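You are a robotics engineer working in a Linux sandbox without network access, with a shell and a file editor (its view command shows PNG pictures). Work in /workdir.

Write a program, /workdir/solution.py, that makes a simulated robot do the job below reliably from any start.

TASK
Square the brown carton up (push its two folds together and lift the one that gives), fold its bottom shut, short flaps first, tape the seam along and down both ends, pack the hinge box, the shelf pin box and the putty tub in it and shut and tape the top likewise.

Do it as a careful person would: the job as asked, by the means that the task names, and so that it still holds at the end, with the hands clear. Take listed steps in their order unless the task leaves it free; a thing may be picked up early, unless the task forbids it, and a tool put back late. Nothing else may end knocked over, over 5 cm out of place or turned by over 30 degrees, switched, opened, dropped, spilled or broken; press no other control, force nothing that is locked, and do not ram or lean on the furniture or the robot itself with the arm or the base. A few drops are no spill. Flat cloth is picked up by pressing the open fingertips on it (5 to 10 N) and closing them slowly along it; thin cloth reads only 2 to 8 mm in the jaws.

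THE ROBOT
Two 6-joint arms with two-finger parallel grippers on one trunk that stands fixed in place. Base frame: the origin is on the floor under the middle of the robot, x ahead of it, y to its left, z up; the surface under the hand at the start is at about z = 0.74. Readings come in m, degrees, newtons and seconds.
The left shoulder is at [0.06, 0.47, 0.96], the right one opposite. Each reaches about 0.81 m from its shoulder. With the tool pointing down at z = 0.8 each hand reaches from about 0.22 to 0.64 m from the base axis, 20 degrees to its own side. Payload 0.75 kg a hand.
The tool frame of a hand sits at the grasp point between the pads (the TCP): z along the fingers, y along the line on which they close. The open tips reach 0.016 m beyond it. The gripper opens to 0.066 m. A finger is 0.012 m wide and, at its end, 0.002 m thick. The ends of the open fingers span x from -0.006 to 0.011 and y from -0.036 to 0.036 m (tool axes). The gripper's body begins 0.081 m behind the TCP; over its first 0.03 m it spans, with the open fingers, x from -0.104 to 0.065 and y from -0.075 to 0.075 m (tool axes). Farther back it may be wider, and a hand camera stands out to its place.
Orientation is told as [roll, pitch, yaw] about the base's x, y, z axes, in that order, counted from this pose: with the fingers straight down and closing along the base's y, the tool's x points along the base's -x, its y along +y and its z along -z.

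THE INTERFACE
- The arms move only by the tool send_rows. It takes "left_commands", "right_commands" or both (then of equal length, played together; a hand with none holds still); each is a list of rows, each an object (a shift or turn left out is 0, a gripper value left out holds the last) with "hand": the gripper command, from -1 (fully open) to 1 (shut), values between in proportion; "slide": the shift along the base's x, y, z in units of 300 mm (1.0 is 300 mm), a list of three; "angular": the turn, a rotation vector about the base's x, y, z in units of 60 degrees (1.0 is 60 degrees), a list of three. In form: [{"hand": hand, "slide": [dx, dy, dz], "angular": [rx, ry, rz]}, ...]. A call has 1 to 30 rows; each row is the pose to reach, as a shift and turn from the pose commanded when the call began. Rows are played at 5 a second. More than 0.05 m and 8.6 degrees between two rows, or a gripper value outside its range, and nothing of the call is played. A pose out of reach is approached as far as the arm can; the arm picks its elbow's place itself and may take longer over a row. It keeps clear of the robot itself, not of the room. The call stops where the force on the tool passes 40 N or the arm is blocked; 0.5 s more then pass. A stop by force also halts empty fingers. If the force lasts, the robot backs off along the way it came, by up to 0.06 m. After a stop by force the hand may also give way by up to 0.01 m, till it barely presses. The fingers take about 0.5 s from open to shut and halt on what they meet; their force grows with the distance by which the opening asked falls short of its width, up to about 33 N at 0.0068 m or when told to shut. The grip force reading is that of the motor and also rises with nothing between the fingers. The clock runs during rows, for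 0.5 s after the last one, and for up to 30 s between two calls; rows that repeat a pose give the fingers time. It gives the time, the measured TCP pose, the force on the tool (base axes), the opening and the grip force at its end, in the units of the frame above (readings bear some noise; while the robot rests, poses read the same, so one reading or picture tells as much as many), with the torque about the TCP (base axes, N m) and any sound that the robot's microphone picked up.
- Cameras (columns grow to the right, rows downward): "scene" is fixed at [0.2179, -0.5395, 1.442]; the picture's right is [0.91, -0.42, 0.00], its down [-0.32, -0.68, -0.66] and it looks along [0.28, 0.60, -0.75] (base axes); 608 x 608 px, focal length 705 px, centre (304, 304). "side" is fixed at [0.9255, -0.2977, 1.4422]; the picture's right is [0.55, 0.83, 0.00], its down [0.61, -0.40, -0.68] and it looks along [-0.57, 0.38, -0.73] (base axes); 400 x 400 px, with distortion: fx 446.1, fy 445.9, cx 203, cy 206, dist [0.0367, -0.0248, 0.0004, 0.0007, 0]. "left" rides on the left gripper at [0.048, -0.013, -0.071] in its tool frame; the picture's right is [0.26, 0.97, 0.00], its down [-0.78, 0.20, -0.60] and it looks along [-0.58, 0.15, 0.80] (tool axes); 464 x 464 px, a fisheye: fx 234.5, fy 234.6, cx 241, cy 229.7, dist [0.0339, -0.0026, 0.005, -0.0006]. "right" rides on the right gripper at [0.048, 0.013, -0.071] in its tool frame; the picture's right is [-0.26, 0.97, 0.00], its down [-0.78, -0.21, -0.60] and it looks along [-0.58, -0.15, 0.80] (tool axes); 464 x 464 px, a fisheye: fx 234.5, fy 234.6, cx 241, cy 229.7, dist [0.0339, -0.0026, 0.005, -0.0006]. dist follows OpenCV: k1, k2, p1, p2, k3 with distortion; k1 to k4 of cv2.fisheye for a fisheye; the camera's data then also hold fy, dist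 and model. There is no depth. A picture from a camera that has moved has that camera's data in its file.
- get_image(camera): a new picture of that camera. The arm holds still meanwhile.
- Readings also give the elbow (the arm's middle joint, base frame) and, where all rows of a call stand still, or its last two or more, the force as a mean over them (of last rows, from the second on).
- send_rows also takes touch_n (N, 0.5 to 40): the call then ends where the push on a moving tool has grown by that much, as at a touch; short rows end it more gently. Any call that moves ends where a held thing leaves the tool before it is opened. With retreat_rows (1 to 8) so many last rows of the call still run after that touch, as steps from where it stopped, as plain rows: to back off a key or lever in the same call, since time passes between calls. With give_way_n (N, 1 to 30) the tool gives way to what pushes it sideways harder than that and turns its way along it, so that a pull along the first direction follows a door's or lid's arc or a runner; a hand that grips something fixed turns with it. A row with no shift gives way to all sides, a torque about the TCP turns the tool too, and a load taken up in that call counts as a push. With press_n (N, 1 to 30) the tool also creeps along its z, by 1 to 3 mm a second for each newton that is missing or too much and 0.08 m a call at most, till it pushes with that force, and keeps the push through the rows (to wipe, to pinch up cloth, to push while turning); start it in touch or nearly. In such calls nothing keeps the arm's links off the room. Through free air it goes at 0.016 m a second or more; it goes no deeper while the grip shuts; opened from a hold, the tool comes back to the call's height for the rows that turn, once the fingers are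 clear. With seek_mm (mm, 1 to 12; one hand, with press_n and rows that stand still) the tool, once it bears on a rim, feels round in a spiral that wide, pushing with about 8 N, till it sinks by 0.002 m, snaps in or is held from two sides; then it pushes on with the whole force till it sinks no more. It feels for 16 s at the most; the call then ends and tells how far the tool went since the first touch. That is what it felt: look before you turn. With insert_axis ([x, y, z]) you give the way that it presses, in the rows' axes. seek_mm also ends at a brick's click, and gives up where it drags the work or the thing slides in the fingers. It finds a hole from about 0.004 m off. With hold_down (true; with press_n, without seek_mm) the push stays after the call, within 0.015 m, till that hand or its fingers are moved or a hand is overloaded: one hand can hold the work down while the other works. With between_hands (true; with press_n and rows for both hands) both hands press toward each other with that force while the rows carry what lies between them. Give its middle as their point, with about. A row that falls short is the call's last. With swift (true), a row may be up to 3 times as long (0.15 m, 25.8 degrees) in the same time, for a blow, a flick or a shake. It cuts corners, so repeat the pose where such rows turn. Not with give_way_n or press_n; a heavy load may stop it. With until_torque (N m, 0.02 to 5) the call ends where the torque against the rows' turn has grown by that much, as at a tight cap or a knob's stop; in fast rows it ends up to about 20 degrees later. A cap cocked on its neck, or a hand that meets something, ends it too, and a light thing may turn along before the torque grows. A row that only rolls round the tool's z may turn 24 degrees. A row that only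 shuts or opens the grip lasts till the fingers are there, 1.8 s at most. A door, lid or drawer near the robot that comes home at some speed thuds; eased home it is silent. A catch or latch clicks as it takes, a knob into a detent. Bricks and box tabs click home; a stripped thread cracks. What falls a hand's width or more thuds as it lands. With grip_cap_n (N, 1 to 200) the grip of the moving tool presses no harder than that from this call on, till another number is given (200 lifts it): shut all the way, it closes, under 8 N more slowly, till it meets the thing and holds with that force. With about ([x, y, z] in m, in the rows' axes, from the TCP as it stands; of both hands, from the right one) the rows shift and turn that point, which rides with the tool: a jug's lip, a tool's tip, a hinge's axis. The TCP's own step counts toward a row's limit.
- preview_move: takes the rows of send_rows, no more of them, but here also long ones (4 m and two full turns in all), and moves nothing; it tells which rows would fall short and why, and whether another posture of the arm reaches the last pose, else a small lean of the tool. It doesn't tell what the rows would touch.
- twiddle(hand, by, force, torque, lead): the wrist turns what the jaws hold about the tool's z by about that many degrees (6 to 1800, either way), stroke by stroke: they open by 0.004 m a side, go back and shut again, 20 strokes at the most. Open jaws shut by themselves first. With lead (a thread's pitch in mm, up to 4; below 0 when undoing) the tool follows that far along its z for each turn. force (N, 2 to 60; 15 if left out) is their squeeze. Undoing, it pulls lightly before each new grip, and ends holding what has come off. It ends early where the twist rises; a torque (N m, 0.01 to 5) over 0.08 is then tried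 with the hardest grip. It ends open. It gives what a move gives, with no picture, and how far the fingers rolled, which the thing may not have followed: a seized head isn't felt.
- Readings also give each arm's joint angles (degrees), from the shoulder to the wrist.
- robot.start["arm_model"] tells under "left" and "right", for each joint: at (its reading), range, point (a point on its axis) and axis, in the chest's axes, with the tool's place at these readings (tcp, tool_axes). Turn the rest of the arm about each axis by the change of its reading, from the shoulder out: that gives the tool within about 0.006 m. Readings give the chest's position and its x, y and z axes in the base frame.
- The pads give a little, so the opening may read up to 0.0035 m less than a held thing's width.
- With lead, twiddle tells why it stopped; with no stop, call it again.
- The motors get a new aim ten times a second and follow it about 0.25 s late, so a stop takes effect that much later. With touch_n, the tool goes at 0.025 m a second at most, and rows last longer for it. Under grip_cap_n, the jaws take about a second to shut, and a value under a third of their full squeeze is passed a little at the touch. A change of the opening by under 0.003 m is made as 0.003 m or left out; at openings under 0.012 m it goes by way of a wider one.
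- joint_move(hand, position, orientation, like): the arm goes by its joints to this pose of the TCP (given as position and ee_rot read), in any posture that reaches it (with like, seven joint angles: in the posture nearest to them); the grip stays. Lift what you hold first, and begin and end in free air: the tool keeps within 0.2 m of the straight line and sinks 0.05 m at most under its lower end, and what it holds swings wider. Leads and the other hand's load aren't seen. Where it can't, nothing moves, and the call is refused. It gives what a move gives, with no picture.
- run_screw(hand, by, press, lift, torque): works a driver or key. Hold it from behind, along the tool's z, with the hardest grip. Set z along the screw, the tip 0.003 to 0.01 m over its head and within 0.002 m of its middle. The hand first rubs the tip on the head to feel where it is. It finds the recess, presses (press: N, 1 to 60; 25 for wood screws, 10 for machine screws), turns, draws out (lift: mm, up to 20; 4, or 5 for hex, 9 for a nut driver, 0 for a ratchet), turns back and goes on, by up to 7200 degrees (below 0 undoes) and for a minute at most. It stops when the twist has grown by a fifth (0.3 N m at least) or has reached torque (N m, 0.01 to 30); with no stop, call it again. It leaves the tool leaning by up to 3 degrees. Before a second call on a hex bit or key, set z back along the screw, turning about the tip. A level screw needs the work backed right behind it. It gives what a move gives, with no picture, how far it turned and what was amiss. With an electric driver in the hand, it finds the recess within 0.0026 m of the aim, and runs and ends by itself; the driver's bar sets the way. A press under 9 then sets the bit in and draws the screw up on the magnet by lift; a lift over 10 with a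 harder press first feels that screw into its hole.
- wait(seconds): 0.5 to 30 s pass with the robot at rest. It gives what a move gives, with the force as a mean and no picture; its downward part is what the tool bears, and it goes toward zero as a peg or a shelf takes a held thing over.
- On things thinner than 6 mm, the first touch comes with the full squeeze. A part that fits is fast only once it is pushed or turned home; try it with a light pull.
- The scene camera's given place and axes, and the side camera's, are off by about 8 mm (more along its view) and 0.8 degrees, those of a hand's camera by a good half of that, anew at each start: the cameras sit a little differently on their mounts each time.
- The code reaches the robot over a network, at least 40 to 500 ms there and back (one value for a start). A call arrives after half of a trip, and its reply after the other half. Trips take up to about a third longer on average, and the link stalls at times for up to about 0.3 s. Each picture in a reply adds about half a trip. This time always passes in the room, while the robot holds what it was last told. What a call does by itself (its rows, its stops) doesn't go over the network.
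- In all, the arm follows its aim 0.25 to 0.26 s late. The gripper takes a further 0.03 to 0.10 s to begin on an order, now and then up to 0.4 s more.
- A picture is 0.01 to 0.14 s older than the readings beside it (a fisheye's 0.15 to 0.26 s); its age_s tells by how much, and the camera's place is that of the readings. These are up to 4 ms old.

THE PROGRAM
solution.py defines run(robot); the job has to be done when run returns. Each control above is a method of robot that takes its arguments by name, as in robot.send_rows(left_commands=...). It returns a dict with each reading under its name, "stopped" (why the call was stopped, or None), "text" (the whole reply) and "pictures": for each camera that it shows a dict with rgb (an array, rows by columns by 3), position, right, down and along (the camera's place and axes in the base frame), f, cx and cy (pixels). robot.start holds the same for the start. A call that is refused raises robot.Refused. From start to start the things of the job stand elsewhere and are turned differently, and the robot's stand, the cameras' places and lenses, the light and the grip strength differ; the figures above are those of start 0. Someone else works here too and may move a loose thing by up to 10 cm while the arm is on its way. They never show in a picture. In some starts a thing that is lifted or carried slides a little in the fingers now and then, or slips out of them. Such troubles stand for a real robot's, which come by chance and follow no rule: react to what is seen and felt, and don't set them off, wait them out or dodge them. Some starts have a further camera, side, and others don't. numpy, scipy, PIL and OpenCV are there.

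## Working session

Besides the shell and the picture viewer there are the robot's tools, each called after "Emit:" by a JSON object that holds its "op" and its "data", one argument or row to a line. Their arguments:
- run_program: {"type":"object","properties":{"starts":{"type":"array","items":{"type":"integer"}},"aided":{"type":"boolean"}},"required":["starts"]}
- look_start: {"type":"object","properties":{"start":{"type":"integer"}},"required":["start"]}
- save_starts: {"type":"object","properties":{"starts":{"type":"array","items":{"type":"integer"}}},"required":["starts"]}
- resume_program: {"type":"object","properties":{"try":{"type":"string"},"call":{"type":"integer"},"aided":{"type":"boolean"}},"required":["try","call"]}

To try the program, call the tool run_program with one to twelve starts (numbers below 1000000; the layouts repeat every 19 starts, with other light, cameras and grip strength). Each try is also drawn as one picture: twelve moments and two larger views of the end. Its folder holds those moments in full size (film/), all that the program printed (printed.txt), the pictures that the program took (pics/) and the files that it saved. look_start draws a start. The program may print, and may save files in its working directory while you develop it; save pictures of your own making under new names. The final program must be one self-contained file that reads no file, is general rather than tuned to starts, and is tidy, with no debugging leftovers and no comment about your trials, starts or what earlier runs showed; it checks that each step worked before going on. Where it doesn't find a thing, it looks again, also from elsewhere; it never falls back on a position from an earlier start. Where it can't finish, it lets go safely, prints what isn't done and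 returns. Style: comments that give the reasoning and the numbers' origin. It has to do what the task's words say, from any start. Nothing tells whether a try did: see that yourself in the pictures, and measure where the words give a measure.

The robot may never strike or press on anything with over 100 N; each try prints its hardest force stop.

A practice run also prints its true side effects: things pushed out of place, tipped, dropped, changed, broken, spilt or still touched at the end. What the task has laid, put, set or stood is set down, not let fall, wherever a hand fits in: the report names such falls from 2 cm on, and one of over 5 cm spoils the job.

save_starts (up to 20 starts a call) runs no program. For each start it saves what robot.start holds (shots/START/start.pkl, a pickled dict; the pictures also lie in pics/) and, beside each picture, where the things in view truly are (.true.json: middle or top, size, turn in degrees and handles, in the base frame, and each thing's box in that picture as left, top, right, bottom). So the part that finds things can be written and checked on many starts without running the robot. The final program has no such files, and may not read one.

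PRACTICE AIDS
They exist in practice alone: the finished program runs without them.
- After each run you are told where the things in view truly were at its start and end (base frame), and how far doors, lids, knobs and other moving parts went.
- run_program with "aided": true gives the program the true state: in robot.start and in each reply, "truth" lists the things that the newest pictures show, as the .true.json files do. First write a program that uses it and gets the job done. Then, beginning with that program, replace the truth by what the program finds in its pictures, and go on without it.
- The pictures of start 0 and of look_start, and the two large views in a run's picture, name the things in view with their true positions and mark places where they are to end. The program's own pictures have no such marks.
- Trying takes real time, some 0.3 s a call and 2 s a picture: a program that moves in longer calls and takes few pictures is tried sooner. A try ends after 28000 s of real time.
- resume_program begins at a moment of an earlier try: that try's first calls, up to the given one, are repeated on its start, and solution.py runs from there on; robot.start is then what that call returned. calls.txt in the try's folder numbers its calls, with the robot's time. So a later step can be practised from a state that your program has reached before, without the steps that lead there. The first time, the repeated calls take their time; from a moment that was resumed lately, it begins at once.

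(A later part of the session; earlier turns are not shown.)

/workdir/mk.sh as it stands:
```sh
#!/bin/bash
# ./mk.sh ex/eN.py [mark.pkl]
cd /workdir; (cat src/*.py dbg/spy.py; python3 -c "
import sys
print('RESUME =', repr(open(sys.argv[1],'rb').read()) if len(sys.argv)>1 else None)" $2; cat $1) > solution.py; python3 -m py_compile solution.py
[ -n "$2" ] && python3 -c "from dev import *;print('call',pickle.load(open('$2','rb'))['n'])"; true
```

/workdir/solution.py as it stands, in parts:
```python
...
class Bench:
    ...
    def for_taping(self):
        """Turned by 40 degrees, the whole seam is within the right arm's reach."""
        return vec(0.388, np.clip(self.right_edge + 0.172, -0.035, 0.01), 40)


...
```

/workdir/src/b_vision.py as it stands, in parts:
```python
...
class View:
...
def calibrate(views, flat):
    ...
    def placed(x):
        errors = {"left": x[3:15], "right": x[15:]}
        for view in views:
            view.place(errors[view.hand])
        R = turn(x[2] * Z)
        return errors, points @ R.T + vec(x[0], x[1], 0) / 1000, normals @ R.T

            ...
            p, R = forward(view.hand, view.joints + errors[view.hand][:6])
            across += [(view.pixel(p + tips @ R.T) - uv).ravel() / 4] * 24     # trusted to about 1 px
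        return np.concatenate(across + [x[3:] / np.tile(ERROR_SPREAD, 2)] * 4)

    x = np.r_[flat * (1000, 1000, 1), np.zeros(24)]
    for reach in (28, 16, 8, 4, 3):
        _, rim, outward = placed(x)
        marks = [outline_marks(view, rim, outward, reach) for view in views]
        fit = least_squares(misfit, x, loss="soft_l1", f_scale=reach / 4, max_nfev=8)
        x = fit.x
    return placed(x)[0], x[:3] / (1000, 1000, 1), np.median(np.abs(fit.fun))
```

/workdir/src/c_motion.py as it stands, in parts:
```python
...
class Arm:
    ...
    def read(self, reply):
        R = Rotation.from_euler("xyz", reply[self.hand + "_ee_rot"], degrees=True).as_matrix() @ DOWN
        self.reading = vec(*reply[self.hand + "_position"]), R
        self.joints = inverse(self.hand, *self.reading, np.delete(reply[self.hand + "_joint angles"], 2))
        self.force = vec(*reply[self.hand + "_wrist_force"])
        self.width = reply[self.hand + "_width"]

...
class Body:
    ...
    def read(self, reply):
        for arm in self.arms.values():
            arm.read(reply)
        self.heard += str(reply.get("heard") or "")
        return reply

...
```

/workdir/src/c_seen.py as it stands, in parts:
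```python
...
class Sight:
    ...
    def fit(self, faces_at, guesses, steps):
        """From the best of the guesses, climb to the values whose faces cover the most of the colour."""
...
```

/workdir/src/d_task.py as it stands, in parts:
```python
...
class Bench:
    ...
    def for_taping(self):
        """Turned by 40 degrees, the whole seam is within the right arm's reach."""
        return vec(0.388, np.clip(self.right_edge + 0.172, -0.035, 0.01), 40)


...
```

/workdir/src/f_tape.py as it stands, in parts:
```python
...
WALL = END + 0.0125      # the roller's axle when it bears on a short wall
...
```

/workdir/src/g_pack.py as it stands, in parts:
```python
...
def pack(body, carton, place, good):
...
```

```bash
cd /workdir && cat src/e_shut.py src/f_tape.py
```

```text
# ---------------------------------------------------------------- folding
def at_short_flap(carton, hand, lean, off=0, z=-0.01, push=0):
    """The lower fingertip braces the wall under the crease; the upper one sweeps the flap as the hand rises."""
    s, R = SIDE[hand], leaning(hand, lean, 0, -15)
    return carton.pose(vec(0.025, s * (END + off), z) - s * 0.034 * R[:, 1], R, push * R[:, 2])


def crease_short_flaps(body, carton):
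    both(body, at_short_flap, carton, [(30, 0.08, 0.08), (60, 0.045)], grip=OPEN)
    body.settle(*HANDS)
    both(body, at_short_flap, carton, [(60, 0.03)] + [(lean, 0, -0.01, 4) for lean in (60, 45, 30, 15, 5)], speed=0.04)
    body.pause(SETTING)
    both(body, at_short_flap, carton, [(10, 0.018, 0.03), (40, 0.06, 0.03)])


def gap_at_corner(angle, inset):
    """Across and up from the fingertip on the short flap to the one on the long flap."""
    radius = np.interp(angle, (0, 30), (0.04, 0.06))
    return inset + BOARD - radius * sin(angle), (radius * cos(angle) + 0.005) / sin(57)


def at_corner(carton, hand, angle, down=0, out=0, up=0, inset=0.037):
    """One fingertip pins the short flap; the hand rolls about it, so that the other sweeps a long flap."""
    s, gap = SIDE[hand], gap_at_corner(angle, inset)
    R = leaning(hand, 57, s * atan2(*gap))
    to_middle = -s * (min(0.066, math.hypot(*gap)) / 2 + 0.002) * R[:, 1] - 0.0035 * R[:, 0]
    return carton.pose(vec(s * (SHORT / 2 - inset), s * (0.085 + out), up - 0.005) + to_middle, R, -down * Z)


def catch_short_flaps(body, carton):
    both(body, at_corner, carton, [(-14, 0, 0.075, 0.05)], grip=OPEN)
    body.settle(*HANDS)
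    both(body, at_corner, carton, [(-14, 0, 0, 0.03), (-14, 2), (-14, 10)], speed=0.05)
    both(body, at_corner, carton, [(angle, 10) for angle in (0, 10, 20, 30)])
    for angle in (40, 50):
        both(body, at_corner, carton, [(angle, 10)], grip=opening(math.hypot(*gap_at_corner(angle, 0.037))))
    body.pause(SETTING)
    both(body, at_corner, carton, [(30, 8), (10, 8), (-14, 8), (-14, 0)], grip=OPEN)
    both(body, at_corner, carton, [(-14, 0, 0.003, 0.02, 0.047), (-14, 0, 0.05, 0.05, 0.05)], speed=0.04)


def on_long_flap(carton, hand, angle, push=0, up=0):
    s, R = SIDE[hand], leaning(hand, 45, 0, -12)
    along, out = vec(-s * sin(angle), 0, cos(angle)), vec(s * cos(angle), 0, sin(angle))
    crease = vec(s * (SHORT + BOARD) / 2, -s * 0.007, up)
    return carton.pose(crease + 0.053 * along + 0.005 * out - 0.0035 * R[:, 0], R, -push * out)


def crease_long_flaps(body, carton):
    both(body, on_long_flap, carton, [(5, 0, 0.05)], grip=SHUT)
    body.settle(*HANDS)
    both(body, on_long_flap, carton, [(5,)] + [(angle, min(5, angle / 8)) for angle in range(20, 91, 10)], speed=0.04)
    body.pause(SETTING)
    both(body, on_long_flap, carton, [(70,), (50,), (35, 0, 0.03)], speed=0.06)


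def fold_shut(body, carton, place):
    """Creased card springs back by two fifths, so the flaps are folded in three stages. The long ones end
    as a roof at about 50 degrees over the short ones, which one hand can then press flat."""
    for _ in range(7):
        carton = slide(body, carton, place, (0.03, 0.035, 13))
        if carton.long >= 15:
            stage, hoped = crease_long_flaps, carton._replace(short=85, long=50)
        elif carton.short >= 30:
            stage, hoped = catch_short_flaps, carton._replace(short=85, long=25)
        else:
            stage, hoped = crease_short_flaps, carton._replace(short=55)
        with body.attempt(*HANDS):
            stage(body, carton)
        carton = find_carton(body, hoped, carton)
        if carton.long >= 40:
            return carton
    raise Unfinished("the flaps do not stay folded")


# ---------------------------------------------------------------- taking the gun up and laying it down
GUN_STANDS = vec(0.40, -0.34)
# The forearm's roll, the wrist's bend and the hand's roll. Only bent backward like this
# has the wrist the range to go from the lying gun through the whole taping stroke.
WRIST_BACK, WRIST_AHEAD = (-170, -60, 10), (0, 80, 30)


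def on_handle(arm, gun):
    """Deep on the handle, next to the heavy roll. The hand leans sideways by as much as keeps
    the forearm's roll 7 degrees off its stop."""
    for lean in range(4, 18):
        R = gun.R @ turn(lean * X) @ turn(8 * Y) @ turn(180 * Z) @ DOWN
        p = gun.p + gun.R @ (vec(0.043, 0, -0.022) - ROLLER)
        if -168 < inverse("right", p - TIP * R[:, 2], R, vec(0, 0, 0, *WRIST_BACK))[3] - arm.error[3] < 0:
            break
    return p, R


def standing_up(gun):
    """The gun from lying to standing on its roller. The table bears it, or it would pivot in the jaws."""
    yaw = atan2(gun.R[1, 0], gun.R[0, 0])
    return [Pose(vec(*(gun.p[:2] + k * (GUN_STANDS - gun.p[:2])), TABLE + 0.029 * cos(90 * k) + 0.018 * sin(90 * k)),
                 turn((yaw - (120 + yaw) * k**2) * Z) @ turn(90 * k * Y), min(1.5, 15 * k) * Z)
            for k in np.linspace(0, 1, 11)]


GUN_HANGS = Pose(vec(0.44, -0.3, 0.86), turn(-120 * Z) @ turn(90 * Y), 3 * Z)      # it weighs 3 N


def holds_gun(body):
    return 0.018 < body.right.width < 0.028      # the handle reads 22 mm


def take_gun(body, gun):
    """Grip the handle; gives where the gun lay."""
    p, R = on_handle(body.right, gun)
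    body.jump("right", Pose(p + 0.17 * Z, turn(10 * X) @ R), WRIST_BACK)
    body.move(grip=opening(0.04), right=Pose(p - 0.07 * R[:, 2], R))
    close, contrast = fit_lying_gun(body.look("right"))
    if contrast < SURE or np.linalg.norm(close.p - gun.p) > 0.03:
        raise Hindered("the tape gun is no longer where it was seen")
    p, R = on_handle(body.right, close)
    body.move(0.05, right=[Pose(p - 0.05 * R[:, 2], R), Pose(p, R)])
    body.settle("right")
    body.grip("right", SHUT)
    if not holds_gun(body):
        raise Hindered("the jaws missed the tape gun")
    body.right.steer(close)
    return close


def sight_gun(body):
    """The gun gives in the jaws; steer by where the hand's camera sees it now."""
    view, = body.look("right")
    p, R = forward("right", body.right.joints + body.right.error[:6])
    gun, contrast = fit_held_gun(view, body.right.pose, p + TIP * R[:, 2])
    if not holds_gun(body):
        raise Hindered("the tape gun has slipped out")
    if contrast > 0.25:      # the fingers hide half of the outline
        body.right.steer(gun)


def lay_gun_down(body, place):
    """Lift it over the carton, stand it on the table and let it sink onto its side."""
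    for _ in range(3):
        with body.attempt():
            if holds_gun(body):
                p, R, _ = body.right.pose
                way = standing_up(place)[::-1]
                if np.linalg.norm(p[:2] - GUN_HANGS.p[:2]) > 0.05:
                    body.move(0.04, right=Pose(vec(*p[:2], p[2] + 0.02), R, 3 * Z))
                body.move(0.08, right=GUN_HANGS)
                sight_gun(body)
                body.move(0.06, right=[way[0]._replace(p=way[0].p + 0.03 * Z)] + way)
            break


def leave_gun(body):
    body.right.steer()
    body.grip("right", opening(0.04))
    p, R, _ = body.right.aim
    body.move(0.08, right=[Pose(p - 0.07 * R[:, 2], R), Pose(vec(*p[:2], max(p[2], 0.92)), turn(10 * X) @ R)])
    body.jump("right", Pose(vec(0.38, -0.25, 1.05), leaning("right", 20, 0)), WRIST_AHEAD)


# ---------------------------------------------------------------- taping
WALL = END + 0.0125      # the roller's axle when it bears on a short wall


def on_seam(carton, y, z, lean=0, ahead=0, down=0):
    """The roller's axle, z above the shut flaps, with the handle leaning ahead by so much.
    The tape's pull swings the roller out in the jaws and pressing swings it back; x makes up for that."""
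    x = np.interp(y, (-0.1, WALL), (np.interp(z, (-0.06, 0), (-0.003, -0.007)), 0.005))
    return carton.pose(vec(x, y, z + BOARD / 2), turn(-lean * X) @ turn(180 * Z) @ turn(90 * Y), vec(0, ahead, 3 - down))


def roll(body, carton, *stations, speed=0.03):
    body.move(speed, right=[on_seam(carton, *station) for station in stations])


def astride(carton, y, z, push=0):
    """The open left hand with a fingertip on each long flap."""
    return carton.pose(vec(0, y, z + 0.007), leaning("left", 30, -90), -push * Z)


def beside_seam(carton, z, push=0):
    """The left hand holds the carton down at its far edge, out of the gun's way."""
    return carton.pose(vec(0.062, 0.04, z + 0.007), turn(-50 * Z) @ leaning("left", 45, 0), -push * Z)


def tape_up_first_end(body, carton):
    """The gun stays upright: with the handle leaning back, the tape's pull would lift the roller off the wall."""
    roll(body, carton, (-0.15, -0.058, -5), speed=0.08)
    body.settle("right", within=0.003)
    roll(body, carton, (-WALL, -0.058, -5), (-WALL, -0.058, -5, 15))
    for z in (-0.04, -0.02, 0):
        roll(body, carton, (-WALL, z, -5, 15, -3), speed=0.02)
    roll(body, carton, (-WALL, 0.008, -5, 9, -3), (-0.12, 0.016, -5, 5, -3), (-0.112, 0.023, -5, 3, -3), speed=0.02)
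    roll(body, carton, (-0.105, 0.016, -5, 1), (-0.105, 0.012, -5, 1, 10), (-0.08, 0.012, 0, 2, 10))


def tape_down_last_end(body, carton):
    """Leaning by 60 degrees the roller bears on the wall; raising the handle brings the blade down and cuts."""
    roll(body, carton, (0.105, 0.012, 61, 0, 5))
    roll(body, carton, (0.115, 0.012, 61), (0.128, 0.003, 61), (WALL, -0.003, 61, -5), (WALL, -0.003, 61, -12))
    roll(body, carton, (WALL, -0.02, 61, -12), speed=0.02)
    roll(body, carton, (WALL, -0.04, 58, -12), speed=0.02)
    roll(body, carton, (WALL, -0.04, 46, -10))
    roll(body, carton, (0.137, -0.04, 46))


def tape(body, carton):
    body.move(0.08, right=[GUN_HANGS, on_seam(carton, -0.19, 0.03)])
    sight_gun(body)
    body.move(grip=OPEN, left=astride(carton, 0, 0.07))
    body.settle("left")
    if Sight(body.look("left"), card).contrast(carton.faces(), 15) < 0.25:
        raise Hindered("the carton is no longer where it was seen")
    body.move(0.04, left=[astride(carton, 0, 0.04), astride(carton, 0, 0.002, 14)])
    tape_up_first_end(body, carton)
    # The first few centimetres of tape already hold both flaps.
    body.move(left=[astride(carton, 0, 0.012), astride(carton, 0.03, 0.052)])
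    body.move(grip=SHUT, left=beside_seam(carton, 0.04))
    body.move(0.04, left=beside_seam(carton, 0, 15))
    roll(body, carton, (0.035, 0.012, 0, 2, 10), (0.10, 0.012, 26, 2, 10))
    tape_down_last_end(body, carton)


def lift_off(body, carton):
    """The gun rises clear of the carton and comes back over it, slowly: the arm is near full stretch."""
    for _ in range(3):
        with body.attempt():
            p, R, _ = body.right.aim
            if holds_gun(body) and (p - carton.rim) @ carton.R[:, 1] > -0.17:
                body.move(0.025, right=Pose(vec(*p[:2], carton.rim[2] + 0.075), R, 3 * Z))
                roll(body, carton, (-0.17, 0.075), speed=0.05)
            break
    p, R, _ = body.left.aim
    body.move(0.08, left=[Pose(p, R), Pose(vec(*p[:2], max(p[2], carton.rim[2] + 0.09)), R)])


def inspect_tape(body, carton):
    """Where the tape is missing from the seam and the first 6 cm of both ends."""
    body.move(left=carton.pose(vec(0.03, 0.2, 0.12), turn(-20 * Z) @ leaning("left", 50, 0)),
              right=carton.pose(vec(-0.04, -0.25, 0.11), turn(-15 * Z) @ leaning("right", 50, 0)))
    return bare_spots(body.look(*HANDS), carton)


def seal(body, carton, bench):
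    """Tape the seam until it is seen covered."""
    for _ in range(4):
        carton, gun = slide(body, carton, bench.for_taping, (0.015, 0.015, 4)), find_gun(body)
        with body.attempt():
            gun = take_gun(body, gun)
            if np.linalg.norm(gun.p - bench.gun.p) > 0.04:      # else it is only as it was laid back
                bench.gun = gun
            body.move(0.08, right=standing_up(gun))
            tape(body, carton)
        lift_off(body, carton)
        lay_gun_down(body, bench.gun)
        leave_gun(body)
        carton = find_carton(body, carton._replace(short=90, long=90), carton)
        if carton.long > 65 and not inspect_tape(body, carton):
            return carton._replace(short=90, long=90)
    raise Unfinished("the tape does not cover the whole seam")
```

```bash
cd /workdir && cat src/g_pack.py dbg/spy.py && cat dry.py
```

```text
# ---------------------------------------------------------------- packing
def over_good(good, top, up=0):
    """Across its width at its middle, 8 mm deep, with the hand pitched as it will be in the carton."""
    yaw = -70 if good.colour is yellow else wrap(atan2(top.R[1, 0], top.R[0, 0]) + 45, 180) - 45
    R = turn(yaw * Z) @ leaning("left", 0, 0, -good.pitch)
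    return Pose(top.p + (up - 0.008) * Z - 0.0035 * R[:, 0], R)


def in_carton(carton, good, z):
    """The gripper's 0.15 m rail goes in along the seam, so the hand tilts to reach toward an end. Its pitch keeps
    the bracket over the far flap, and once the camera is inside it moves off the near flap."""
    x, y = good.berth
    return carton.pose(vec(np.interp(z, (-0.03, 0.01), (x, x - 0.014)), y, z), leaning("left", -300 * y, 0, -good.pitch))


def put_in(body, carton, good):
    far = find_good(body, good)
    body.move(left=[over_good(good, far, 0.2), over_good(good, far, 0.06)])
    top, contrast = fit_good(body.look("left"), good)
    if contrast < SURE or np.linalg.norm(top.p - far.p) > 0.035:
        raise Hindered(f"the {good.name} is no longer where it was seen")
    body.move(0.06, left=over_good(good, top, 0.02))
    body.settle("left")
    body.move(0.04, left=over_good(good, top))
    body.settle("left")
    body.grip("left", SHUT, grip_cap_n=14)      # light card and thin plastic
    if abs(body.left.width - good.size[1]) > 0.006:
        raise Hindered(f"the jaws missed the {good.name}")
    body.move(0.12, left=[over_good(good, top, 0.2), in_carton(carton, good, 0.13)])
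    body.settle("left")


def set_down(body, carton, good):
    """The bracket comes to rest on the far flap with the good about a centimetre over the floor."""
    body.move(0.06, left=[in_carton(carton, good, z) for z in (0.13, 0.01, -0.03, -0.066)])
    body.grip("left", opening(good.size[1] + 0.01))
    body.move(0.08, left=[in_carton(carton, good, z) for z in (-0.03, 0.01, 0.13)])


def pack(body, carton, place, good):
    for _ in range(5):
        carton = slide(body, carton, place, (0.03, 0.035, 13))
        body.move(right=Pose(vec(0.39, carton.y - 0.26, 1.07), leaning("right", 42, 0, 6)))
        try:
            put_in(body, carton, good)
            set_down(body, carton, good)
        except Hindered as reason:
            print("Backing off:", reason)
            if body.left.pose.p[2] > TABLE + 0.08 and body.left.width > 0.02 and body.left.width < 0.06:
                body.withdraw("left")
                set_down(body, carton, good)
            body.grip("left", OPEN)
            body.withdraw("left")
        body.grip("left", OPEN, grip_cap_n=200)
        carton = find_carton(body, carton)
        if lies_inside(body.look(*HANDS), carton, good):
            return carton
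    raise Unfinished(f"the {good.name} is not in the carton")


# ---------------------------------------------------------------- the job
def run(robot):
    body = Body(robot)
    to_do = ["square the carton up", "fold the bottom shut", "tape the bottom",
             *(f"pack the {good.name}" for good in GOODS), "fold the top shut", "tape the top"]
    try:
        for _ in job(body):
            print("Done:", to_do.pop(0))
    except (Unfinished, Hindered) as reason:
        body.right.steer()
        body.withdraw(*HANDS)
        print(f"Gave up, as {reason}. Not done:", "; ".join(to_do))


def job(body):
    """Yields after each of the task's steps."""
    carton, bench = survey(body), Bench(body)
    carton = square_up(body, carton, bench.middle)
    yield
    carton = tip_over(body, carton, bench.middle)
    carton = fold_shut(body, carton, bench.middle)
    yield
    carton = seal(body, carton, bench)
    yield
    for _ in range(2):
        carton = tip_over(body, carton, bench.middle)
    for good in GOODS:
        carton = pack(body, carton, bench.middle, good)
        yield
    carton = fold_shut(body, carton, bench.middle)
    yield
    seal(body, carton, bench)
    yield
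# ---- development only
import pickle, sys, builtins, traceback
for _k, _v in list(globals().items()):
    if isinstance(_v, type) and _v.__module__ == __name__: _v.__module__ = 'builtins'; setattr(builtins, _k, _v)
np.set_printoptions(precision=3, suppress=True, linewidth=170)
LOG = []; DRY = False
def log(*a): LOG.append(f'[{S.n}] ' + ' '.join(map(str, a))); DRY and builtins.print(LOG[-1])
def print(*a): log('PRINT', *a)
def where(k=1):
    f = sys._getframe(); out = []
    while f:
        if f.f_globals is globals() and f.f_code.co_name not in ('f', 'w', 'move', 'call', 'where', 'note', 'both', 'look', '<genexpr>', 'roll', '<lambda>') and f.f_code.co_name[0] != '_': out.append(f'{f.f_code.co_name}:{f.f_lineno - f.f_code.co_firstlineno}')
        f = f.f_back
    return '<'.join(out[:k])
class Spy:
    def __init__(s, robot):
        s.r = robot; s.start = robot.start; s.Refused = robot.Refused; s.n = 0; s.truth = {}; s.seen = set(); s.pics = []; s.calls = []; s.body = None; s.heard = []; s.rest = {}
    def note(s, rep):
        T = {t['name'].replace('brown carton ', ''): t for t in rep.get('truth') or []}
        if T: s.truth.update(T); s.seen = set(T)
        for k, h in (('red tape gun', 'right'), ('returns board', ''), *((g.name, 'left') for g in GOODS)):
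            if k in T:
                c = vec(*T[k]['centre']); held = h and .015 < rep.get(h + '_width', s.body.arms[h].width if s.body else 1) < .056 and np.linalg.norm(c - s.body.arms[h].reading[0]) < .25
                boxed = h == 'left' and 'inside' in s.truth and np.linalg.norm((c - s.truth['brown carton']['centre'])[:2]) < .15
                if k in s.rest and np.linalg.norm(c - s.rest[k]) > .004 and not held and not boxed: log('MOVED', k, mm(s.rest[k]), mm(c), 't', T[k].get('tilt'), where(2))
                if k not in s.rest or np.linalg.norm(c - s.rest[k]) > .004: s.rest[k] = c
    def __getattr__(s, name):
        def f(**kw):
            try: rep = getattr(s.r, name)(**kw)
            except s.Refused as e: log('REFUSED', where(2), e); raise
            s.n += 1; s.note(rep)
            if rep.get('stopped'): log('STOP', where(2), rep['stopped'][:100])
            if rep.get('heard'): s.heard.append(rep['heard'])
            for k in rep:
                if k not in s.start and k not in ('taken', 'stops so far', 'heard') and not k.startswith('stopped') and 'mean force' not in k and 'joints allow' not in k: log('KEY', where(2), k[:28], ':', str(rep[k])[:90])
            if name == 'get_image':
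                c = kw['camera']; a = s.body.arms.get(c)
                s.pics.append(dict(n=s.n, tag=where(2), cam=c, data={k: v for k, v in rep['pictures'][c].items() if k != 'rgb'}, joints=a and a.joints, error=a and a.error, cast=a and a.cast, truth=dict(s.truth), seen=s.seen, poses={h: a.pose for h, a in s.body.arms.items()}))
            elif 'left_position' in rep:
                s.calls.append(dict(n=s.n, where=where(2), rep={k: v for k, v in rep.items() if k not in ('pictures', 'text')}, arms={h: dict(a.__dict__) for h, a in s.body.arms.items()}))
            return rep
        return f
def mm(v): return '(' + ' '.join(f'{a * 1000:.0f}' for a in v) + ')'
def i3(v): return mm(np.array(v) / 1000)
def state():
    T = {k: S.truth[k] for k in S.seen}; out = []
    for n, t in sorted(T.items(), key=lambda a: a[0].split()[::-1]):
        if 'flap' in n and min(abs(t['now']), abs(t['now'] - 91)) > 1.5: out.append(''.join(w[0] for w in n.split()[:2]).upper() + f"={t['now']:.0f}")
    w = [t['now'] if n != 'back wall' else 180 - t['now'] for n, t in T.items() if 'wall' in n]
    if w and abs(w[0] - 90) > 1.5: out.append(f'W={w[0]:.0f}')
    h = S.heard; S.heard = []
    return ' '.join(out + h)
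def st(tag='', hs=HANDS):
    log(tag, ' '.join(h[0].upper() + mm(a.pose[0]) + 'e' + mm(a.pose[0] - a.aim[0]) + 'F' + i3(a.force) for h, a in S.body.arms.items() if h in hs), state())
def mark(name, **more):
    if not DRY: pickle.dump(dict(n=S.n, arms={h: dict(a.__dict__) for h, a in S.body.arms.items()}, truth=S.truth, **more), open(f'mark_{name}.pkl', 'wb'))
def gun_true(G0):
    t=S.truth['red tape gun']; c=np.array(t['centre']); h=np.array(t['handles'][0])
    def res(x):
        G=turn(x)@G0
        return np.r_[(G@vec(0.0931,0.0176,0)-(c-h))*1000, wrap(atan2(G[1,0],G[0,0])-t['yaw'])*math.hypot(G[0,0],G[1,0])*1.5, (acos(G[2,2])-t['tilt'])*1.5, x*0.005]
    G=turn(least_squares(res,np.ones(3)).x)@G0
    return Pose((h+c-G@vec(0.0931,0.0176,0))/2+G@vec(.2346,-.033,0),G)
def true_carton(c):
    T = S.truth; w = [T[k]['centre'] for k in ('brown carton', 'back wall')] if {'brown carton', 'back wall'} <= S.seen else [T[k]['centre'] for k in ('left wall', 'right wall')]
    if c.wall < 80 and 'left wall' in T: w = [T[k]['pivot'] for k in ('front top flap', 'front bottom flap')]
    return c.at((*np.mean(w, 0)[:2], c.yaw + wrap(T.get('brown carton', T.get('inside'))['yaw'] - 90 - c.yaw, 180)))
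def after(name):
    def deco(hook):
        fn = globals()[name]
        def w(*a, **k):
            out = fn(*a, **k)
            try: DRY or hook(out, *a)
            except Exception as e: S.truth and log('hook', name, repr(e))
            return out
        globals()[name] = w
    return deco
def _carton(c):
    return f'{mm(c[:2])} {c.yaw:.0f} {"lying" if c.lying else ""} s{c.short} l{c.long} w{c.wall:.0f}' + (' err' + i3(np.subtract(c[:3], true_carton(c)[:3]) * (1000, 1000, 1)) if S.truth else '')
@after('survey')
def _(c, b): log('flat', _carton(c), *[i3(a.error[:6]) for a in b.arms.values()])
@after('fit_carton')
def _(out, views, guesses): S.pics[-1]['guesses'] = [tuple(g) for g in guesses]; mark(S.n, c=out[0]); log(where(2).split('<')[1], _carton(out[0]), f'q{out[1]:.2f}', state())
@after('fit_lying_gun')
def _(out, views): g = out[0]; log(where(), mm(g.p[:2]), round(atan2(g.R[1, 0], g.R[0, 0])), f'q{out[1]:.2f}', 'err' + mm(g.p - gun_true(g.R).p) if S.truth else '')
@after('fit_held_gun')
def _(out, v, g0, tips): g = out[0]; log(where(2), 'moved', mm(g.R.T @ (g.p - g0.p)), f'q{out[1]:.2f}', 'err' + mm(g.R.T @ (g.p - gun_true(g.R).p)) if S.truth else '')
@after('fit_good')
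def _(out, views, g): log(where(), g.name, mm(out[0].p), f'q{out[1]:.2f}', 'err' + mm(out[0].p - S.truth[g.name]['centre'] - g.size[2] / 2 * Z) if S.truth else '')
@after('bare_spots')
def _(out, views, c): S.pics[-1]['carton'] = tuple(c); log('BARE', out)
def _goods(c): return ' '.join(f"{k[:5]}{mm(c.R.T @ (vec(*t['centre']) - vec(c.x, c.y, 0)))}t{t.get('tilt')}" for k, t in S.truth.items() if k in S.seen and k in [g.name for g in GOODS] and abs(t['centre'][1] - c.y) < .15)
@after('lies_inside')
def _(out, views, c, g): log('inside', out, _goods(c))
@after('roll')
def _(out, b, c, *stn):
    a = b.right; t = gun_true(a.pose.R) if S.truth else a.pose; G = c.R.T @ t.R
    if S.truth: c = true_carton(c)
    log('  roll', mm(stn[-1][:2]), mm(c.R.T @ (t.p - c.rim - .002 * Z)), round(atan2(-G[1, 0], -G[2, 0])), 'slip', mm(c.R.T @ (t.p - a.pose.p)), 'F', i3(c.R.T @ a.force), state())
_contrast = Sight.contrast
def _c(s, *a):
    q = _contrast(s, *a)
    if where().split(':')[0] in ('reach_folds', 'tape', 'survey'): log('  check', where(), f'{q:.2f}')
    return q
Sight.contrast = _c
_init = Body.__init__
def _i(b, robot): _init(b, robot); S.body = b
Body.__init__ = _i
_run = run
def run(robot):
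    global S, M
    S = Spy(robot); S.note(robot.start)
    try:
        if 'main' in globals():
            b = Body(S)
            if RESUME:
                M = pickle.loads(RESUME); S.n = M['n']; S.truth = {**M['truth'], **S.truth}; b.unsure = set()
                for h in HANDS: b.arms[h].__dict__.update(M['arms'][h])
                b.read(robot.start)
            main(b)
        else: _run(S)
    except Exception as e: log('EXC', repr(e), [f'{f.name}:{f.lineno}' for f in traceback.extract_tb(e.__traceback__)][1:])
    finally:
        if not DRY:
            pickle.dump(S.pics, open('pics.pkl', 'wb')); pickle.dump(S.calls, open('calls.pkl', 'wb')); open('log.txt', 'w').write('\n'.join(LOG) + '\n'); builtins.print(LOG[-1])
"""kinematic dry run of solution.py: python3 dry.py [-v]"""
import sys,pickle,copy
from scipy.spatial import cKDTree
exec(compile(open('/workdir/solution.py').read(),'solution.py','exec'))
DRY=True; print=builtins.print; _cf=Arm.command_for
def box(lo,hi,d=.008):
    g=[np.linspace(a,b,max(2,int((b-a)/d)+2)) for a,b in zip(lo,hi)]
    P=np.stack(np.meshgrid(*g,indexing='ij'),-1); m=np.ones(P.shape[:3],bool); m[1:-1,1:-1,1:-1]=0; return P[m]
BODY={'rail':box((-.025,-.075,.095),(.025,.075,.125)),'bracket':np.r_[box((-.10,-.025,.105),(-.06,.025,.15)),box((-.12,-.025,.125),(-.03,.025,.155))],'cam':box((.025,-.025,.09),(.065,.025,.115)),'wrist':box((-.035,-.035,.125),(.035,.035,.24),.014)}
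def cloud(a,w):
    p,R=forward(a.hand,a.goal+a.error[:6]); out=dict(BODY)
    out['finger']=np.array([(x,s*y,h) for h in np.arange(0,.091,.0075) for s in (1,-1) for x in np.linspace(max(-.002-.385*h,-.032),min(.009+.25*h,.03),4) for y in (w/2+.087*h,w/2+min(.003+.385*h,.025))])
    out={k:p+(v*(1,1,-1)+TIP*Z)@R.T for k,v in out.items()}
    q=a.goal; e=(SHOULDER+UPPER_ARM*(turn(q[0]*Z)@turn((q[1]+ELBOW_KINK-90)*Y))[:,0])*(1,-SIDE[a.hand],1); wr=p-WRIST_TO_TCP*R[:,2]
    F=axes(e-wr,Z+.01*X); out['fore']=wr+box((-.03,-.03,0),(.03,.03,.33),.02)@F.T
    if np.linalg.norm(a.point)>.1:
        G=R@a.frame; r=p+R@a.point; t=np.linspace(0,6.28,30)
        g=np.r_[box((-.06,-.011,-.015),(.06,.011,.015)),box((.222,-.045,-.027),(.247,-.005,.027)),*[np.c_[.129+.055*np.cos(t),.027+.055*np.sin(t),0*t+z] for z in (-.027,0,.027)]]
        out['gun']=r+(g-ROLLER)@G.T
    return out
def carton_cloud(rim,short=None,long=None):
    short=rim.short if short is None else short; long=rim.long if long is None else long
    P=[box((-.0785,-.1135,TABLE-rim.rim[2] if not rim.lying else -.178),(.0785,.1135,0),.005)]; P[0]=P[0][(abs(P[0][:,0])>.078)|(abs(P[0][:,1])>.113)]
    for s in (1,-1):
        for r in np.linspace(0,.076,14):
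            P+=[np.array([(s*(.077-r*sin(long)),y,r*cos(long)) for y in np.linspace(-.107,.107,40)]),np.array([(x,s*(.112-r*sin(short)),r*cos(short)-.0035) for x in np.linspace(-.072,.072,28)])]
    return rim.rim+np.concatenate(P)@rim.R.T
WORLD={}
def world(name,*a,**k):
    if not a: WORLD.pop(name,0)
    else: WORLD[name]=cKDTree(carton_cloud(*a,**k) if name=='carton' else box(*a))
GYAW=float(([a[2:] for a in sys.argv if a[:2]=='g=']+[8])[0]); FLAT=vec(.38,float(([a[2:] for a in sys.argv if a[:2]=='y=']+[-.02])[0]),0); import warnings; warnings.simplefilter('ignore')
world('goods',(.22,FLAT[1]+.279,.74),(.56,.46,.792)); world('roll',(.3,-.45,.74),(.5,FLAT[1]-.213,.798))
lg={}; W={'left':.066,'right':.066}; last={}
def note(k,v,lim):
    if v<lim: lg[k]=min(lg.get(k,9e9),v)
def check(a,pose):
    q0=a.goal; out=_cf(a,pose); q=a.goal; h=a.hand[0].upper()
    qc=inverse(a.hand,*out,q)
    note(h+' elbow',min(q[2],qc[2]),42); note(h+' q6',abs(q[4]),10); note(h+' -step',-np.abs(q-q0).max()*(not fake.jumping),-22)
    for i,m in enumerate(np.minimum(q-JOINT_MIN,JOINT_MAX-q)):
        if i!=2: note(f'{h} lim{(1,2,4,5,6,7)[i]}',m,9)
    fake.clouds[a.hand].append(copy.copy(a))
    return out
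Arm.command_for=check
class Fake:
    Refused=RuntimeError; jumping=False
    def __init__(s): s.start=pickle.load(open('shots/0/start.pkl','rb')); s.clouds={h:[] for h in HANDS}; s.t=0; s.start['truth']=None
    def reply(s,arms=None):
        r={'stopped':None}
        for h in HANDS:
            q=arms[h]['goal'] if arms else S.body.arms[h].goal; p,R=forward(h,q)
            r.update({h+'_position':p,h+'_ee_rot':Rotation.from_matrix(R@DOWN).as_euler('xyz',degrees=True),h+'_joint angles':np.insert(q,2,0),h+'_wrist_force':[0,0,0],h+'_width':max(W[h],getattr(s,'held',0)*(h=='left'))})
        return r
    def scan(s):
        n=max(map(len,s.clouds.values())); s.t+=n/5+.7
        for i in sorted({*range(0,n,2),n-1}):
            C={h:cloud(s.clouds[h][i] if len(s.clouds[h])>i else S.body.arms[h],W[h]) for h in HANDS}
            T=cKDTree(np.concatenate(list(C['right'].values())))
            for k,P in C['left'].items(): note('hands:'+k,T.query(P,distance_upper_bound=.03)[0].min()*1000,22)
            for h in HANDS:
                if not s.clouds[h]: continue
                for k,P in C[h].items():
                    t=h[0].upper()+k+'/'
                    if k!='finger': note(t+'table',(P[:,2].min()-TABLE)*1000,12)
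                    note(t+'plate',np.maximum(P[:,0]-.17,P[:,2]-.83).min()*1000,12)
                    note(t+'placard',np.maximum(.61+(P[:,2]-.74)*.3-P[:,0],np.maximum(abs(P[:,1])-.26,P[:,2]-1.02)).min()*1000,12)
                    for w,T in WORLD.items():
                        if k!='finger' and not (k=='gun' and (w=='roll' or 'tape' in where(3))): note(t+w,T.query(P,distance_upper_bound=.02)[0].min()*1000,9)
        if lg or '-v' in sys.argv:
            print(f'<{S.n+1}>',where(4).split('<',2)[2],', '.join(f'{k} {v:.0f}' for k,v in lg.items()),*([h[0].upper()+i3(a.goal) for h,a in S.body.arms.items() if s.clouds[h]] if '-v' in sys.argv else []))
        lg.clear(); s.clouds={h:[] for h in HANDS}
    def send_rows(s,**k):
        for h in HANDS:
            rows=k.get(h+'_commands',[]); prev=(np.zeros(3),np.eye(3))
            for r in rows:
                now=(vec(*r['slide'])*.3,turn(vec(*r['angular'])*60))
                note(h+' -rowmm',-np.linalg.norm(now[0]-prev[0])*1000,-47); note(h+' -rowdeg',-np.linalg.norm(turn_of(now[1]@prev[1].T)),-8.2); prev=now
                if 'hand' in r: W[h]=float(np.clip(.03-.04*r['hand'],0,.066))
        s.scan(); return s.reply()
    def joint_move(s,**k): lg.pop(k['hand'][0].upper()+' -step',0); s.scan(); s.t+=3; return s.reply()
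    def wait(s,seconds): s.t+=seconds; return s.reply()
    def get_image(s,camera): return {'pictures':s.start['pictures']}
fake=Fake()
if RESUME: fake.start.update(fake.reply(pickle.loads(RESUME)['arms']))
def arg(k,d): return float(([a[len(k)+1:] for a in sys.argv if a.startswith(k+'=')]+[d])[0])
def survey(b):
    for x,y,z,*t in SURVEY: b.move(**{h: Pose(vec(x, SIDE[h] * y, z), leaning(h, *t)) for h in HANDS})
    return Carton(arg('x',.38),FLAT[1]-.075,arg('yaw',0),True,0,0,0,2)
Body.look=lambda b,*h:[None]*len(h)
class Sight:
    def __init__(s,*a): pass
    def contrast(s,*a): return 1
def fit_carton(v,g):
    c=g[0]; k=where(2).split('<')[1].split(':')[0]; world('carton')
    if not c.lying and (c.yaw>30 or c.lower and not c.short): world('carton',c,*((90,90) if c.yaw>30 else ()))
    return c,1
fit_lying_gun=lambda v:(lying_gun(arg('gx',.43),FLAT[1]-arg('gap',.213)-.055,GYAW),1)
fit_held_gun=lambda v,g,t:(g,1); bare_spots=lambda *a:[]; lies_inside=lambda *a:True
def fit_good(v,g): fake.held=g.size[1]; return Pose(vec(arg('px',.43)-.085*GOODS.index(g),arg('py',.38),.752+g.size[2]),turn(arg('pyaw',90)*Z)),1
holds_gun=lambda b:W['right']<.03
if __name__=='__main__':
    run(fake); print('time',round(fake.t),'calls',S.n)
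```

```bash
cd /workdir && python3 - <<'E'
import re
def sub(f,a,b):
    s=open(f).read(); assert s.count(a)==1,(f,a,s.count(a)); open(f,'w').write(s.replace(a,b))
sub('src/b_vision.py','''        fit = least_squares(misfit, x, loss="soft_l1", f_scale=reach / 4, max_nfev=8)
        x = fit.x
    return placed(x)[0], x[:3] / (1000, 1000, 1), np.median(np.abs(fit.fun))''','''        x = least_squares(misfit, x, loss="soft_l1", f_scale=reach / 4, max_nfev=8).x
    return placed(x)[0], x[:3] / (1000, 1000, 1)''')
sub('src/d_task.py','-0.035, 0.01), 40)','-0.018, 0.01), 40)')
E
cat > sub.py <<'E'
def sub(f,a,b):
    f='/workdir/'+(f if '/' in f else [x for x in __import__('glob').glob('src/*.py') if x[4:].startswith(f)][0])
    s=open(f).read(); assert s.count(a)==1,(f,a,s.count(a)); open(f,'w').write(s.replace(a,b))
E
./mk.sh ex/none.py && python3 dry.py y=-.07 gap=.25 py=.3 px=.55 g=20 | cut -c1-200 | head -80
```

```text
<23> push_open:13<square_up:4 Rbracket/roll 2
<25> push_open:16<square_up:4 Rbracket/roll 2
Done: square the carton up
<36> tip_over:14<job:5 Lrail/goods 5, Lcam/goods 2, Lwrist/goods 8, Rrail/roll 4, Rcam/roll 2, Rwrist/roll 2
<37> tip_over:16<job:5 Lrail/goods 6, Lcam/goods 6, Lwrist/goods 7, Rrail/roll 2, Rcam/roll 1, Rwrist/roll 1
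<38> tip_over:17<job:5 Rcam/roll 5
<58> crease_long_flaps:3<fold_shut:12 hands:rail 18, hands:finger 18
<60> crease_long_flaps:5<fold_shut:12 hands:rail 18
Done: fold the bottom shut
<66> slide:12<seal:3 R elbow 41
<70> take_gun:4<seal:5 R lim5 5
<71> take_gun:9<seal:5 R lim5 5
<72> grip:1<take_gun:11 R lim5 7
<73> seal:8<job:8 R lim5 4, R lim6 5, Rgun/table 2
<74> seal:8<job:8 Rgun/table 6
<96> lift_off:6<seal:10 Rgun/carton 2
<102> lay_gun_down:11<seal:11 R lim6 7, Rgun/table 6
<103> lay_gun_down:11<seal:11 R lim6 5, R lim5 4, Rgun/table 2
<104> grip:1<leave_gun:2 R lim5 7
<105> leave_gun:4<seal:12 R lim5 5
Done: tape the bottom
<109> slide:7<tip_over:8 R elbow 40
<115> tip_over:14<job:11 Rcam/roll 8
<122> tip_over:14<job:11 Lrail/goods 5, Lcam/goods 1, Lwrist/goods 7, Rrail/roll 4, Rcam/roll 1, Rwrist/roll 4
<123> tip_over:16<job:11 Lrail/goods 6, Lcam/goods 5, Lwrist/goods 6, Rrail/roll 3, Rcam/roll 2, Rwrist/roll 3
<124> tip_over:17<job:11 Rrail/roll 9, Rcam/roll 5
<125> tip_over:18<job:11 Rcam/roll 5
<126> tip_over:19<job:11 Rcam/roll 2, Lcam/goods 2
<135> put_in:13<pack:5 L elbow 23
<136> settle:8<put_in:14 L elbow 23
<137> settle:8<put_in:14 L elbow 23
<138> settle:8<put_in:14 L elbow 23
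<139> settle:8<put_in:14 L elbow 23
<140> set_down:2<pack:6 L elbow 23, L lim2 8, Lcam/carton 1, Lbracket/carton 2
<141> grip:1<set_down:3 L lim2 8, Lbracket/carton 2, Lcam/carton 1
<142> set_down:4<pack:6 L elbow 23, Lbracket/carton 2, Lcam/carton 1
<143> grip:1<pack:14 L elbow 23
<144> overlook:1<find_carton:3 L elbow 27
Done: pack the hinge box
<151> put_in:13<pack:5 L elbow 23
<152> set_down:2<pack:6 L elbow 23, Lcam/carton 1, Lbracket/carton 2
<153> grip:1<set_down:3 Lbracket/carton 2, Lcam/carton 5
<154> set_down:4<pack:6 L elbow 23, Lbracket/carton 2, Lcam/carton 1
<155> grip:1<pack:14 L elbow 23
Done: pack the shelf pin box
<163> put_in:13<pack:5 L elbow 23
<164> settle:8<put_in:14 L elbow 23
<165> settle:8<put_in:14 L elbow 23
<166> settle:8<put_in:14 L elbow 23
<167> settle:8<put_in:14 L elbow 23
<168> set_down:2<pack:6 L elbow 23, Lcam/carton 0, Lbracket/carton 2
<169> grip:1<set_down:3 Lbracket/carton 2, Lcam/carton 7
<170> set_down:4<pack:6 L elbow 23, Lbracket/carton 2, Lcam/carton 1
<171> grip:1<pack:14 L elbow 23
<172> overlook:1<find_carton:3 L elbow 38
Done: pack the putty tub
<174> crease_short_flaps:3<fold_shut:12 Lcam/carton 0, Rcam/carton 0, Lrail/carton 5, Rrail/carton 5
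<188> crease_long_flaps:3<fold_shut:12 hands:rail 18, hands:finger 18
<190> crease_long_flaps:5<fold_shut:12 hands:rail 18
Done: fold the top shut
<200> take_gun:4<seal:5 R lim5 5
<201> take_gun:9<seal:5 R lim5 5
<202> grip:1<take_gun:11 R lim5 7
<203> seal:8<job:17 R lim5 4, R lim6 5, Rgun/table 2
<204> seal:8<job:17 Rgun/table 6
<222> tape_down_last_end:4<tape:14 Rrail/plate 11, Rwrist/plate 12
<223> tape_down_last_end:5<tape:14 R lim2 8, Rrail/plate -1, Rwrist/plate -1
<224> tape_down_last_end:6<tape:14 Rrail/plate 10, Rwrist/plate 8
<226> lift_off:6<seal:10 Rgun/carton 2
<232> lay_gun_down:11<seal:11 R lim6 7, Rgun/table 6
<233> lay_gun_down:11<seal:11 R lim6 5, R lim5 4, Rgun/table 2
<234> grip:1<leave_gun:2 R lim5 7
<235> leave_gun:4<seal:12 R lim5 5
Done: tape the top
time 661 calls 238
```

```bash
cd /workdir; for xx in 0.388 0.398 0.408; do sed "s/vec(0.388, np.clip/vec($xx, np.clip/" -i solution.py; echo x $xx; for yy in -.07 0.03; do python3 dry.py y=$yy gap=.25 | grep "tape_\|lift_off\|tape:" | cut -c1-160; done; ./mk.sh ex/none.py; done
```

```text
x 0.388
<96> lift_off:6<seal:10 Rgun/carton 2
<223> tape_down_last_end:5<tape:14 Rrail/plate 4, Rwrist/plate 9
<226> lift_off:6<seal:10 Rgun/carton 2
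<96> lift_off:6<seal:10 Rgun/carton 2
<215> tape_down_last_end:5<tape:14 Rrail/plate 7
<218> lift_off:6<seal:10 Rgun/carton 2
x 0.398
<96> lift_off:6<seal:10 Rgun/carton 2
<223> tape_down_last_end:5<tape:14 Rrail/plate 4, Rwrist/plate 9
<226> lift_off:6<seal:10 Rgun/carton 2
<96> lift_off:6<seal:10 Rgun/carton 2
<215> tape_down_last_end:5<tape:14 Rrail/plate 7
<218> lift_off:6<seal:10 Rgun/carton 2
x 0.408
<96> lift_off:6<seal:10 Rgun/carton 2
<108> inspect_tape:2<seal:14 R elbow 35
<223> tape_down_last_end:5<tape:14 Rrail/plate 4, Rwrist/plate 9
<226> lift_off:6<seal:10 Rgun/carton 2
<96> lift_off:6<seal:10 Rgun/carton 2
<108> inspect_tape:2<seal:14 R elbow 35
<215> tape_down_last_end:5<tape:14 Rrail/plate 7
<218> lift_off:6<seal:10 Rgun/carton 2
```

```bash
cd /workdir && grep -n "0.388" src/d_task.py && python3 - <<'E'
from sub import sub
sub('d_','''    @property
    def for_taping(self):''','''    @property
    def for_packing(self):
        """Farther right the left arm would be at full stretch over the flaps."""
        return np.maximum(self.middle, (0, 0.02, 0))

    @property
    def for_taping(self):''')
sub('g_','pack(body, carton, bench.middle, good)','pack(body, carton, bench.for_packing, good)')
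sub('f_','(WALL, -0.04, 58, -12)','(WALL, -0.04, 56, -12)')
E
./mk.sh ex/none.py && python3 dry.py y=-.07 gap=.25 | grep "tape_\|EXC\|time"
```

```text
97:        return vec(0.388, np.clip(self.right_edge + 0.172, -0.018, 0.01), 40)
<227> tape_down_last_end:5<tape:14 Rrail/plate 9
time 683 calls 242
```

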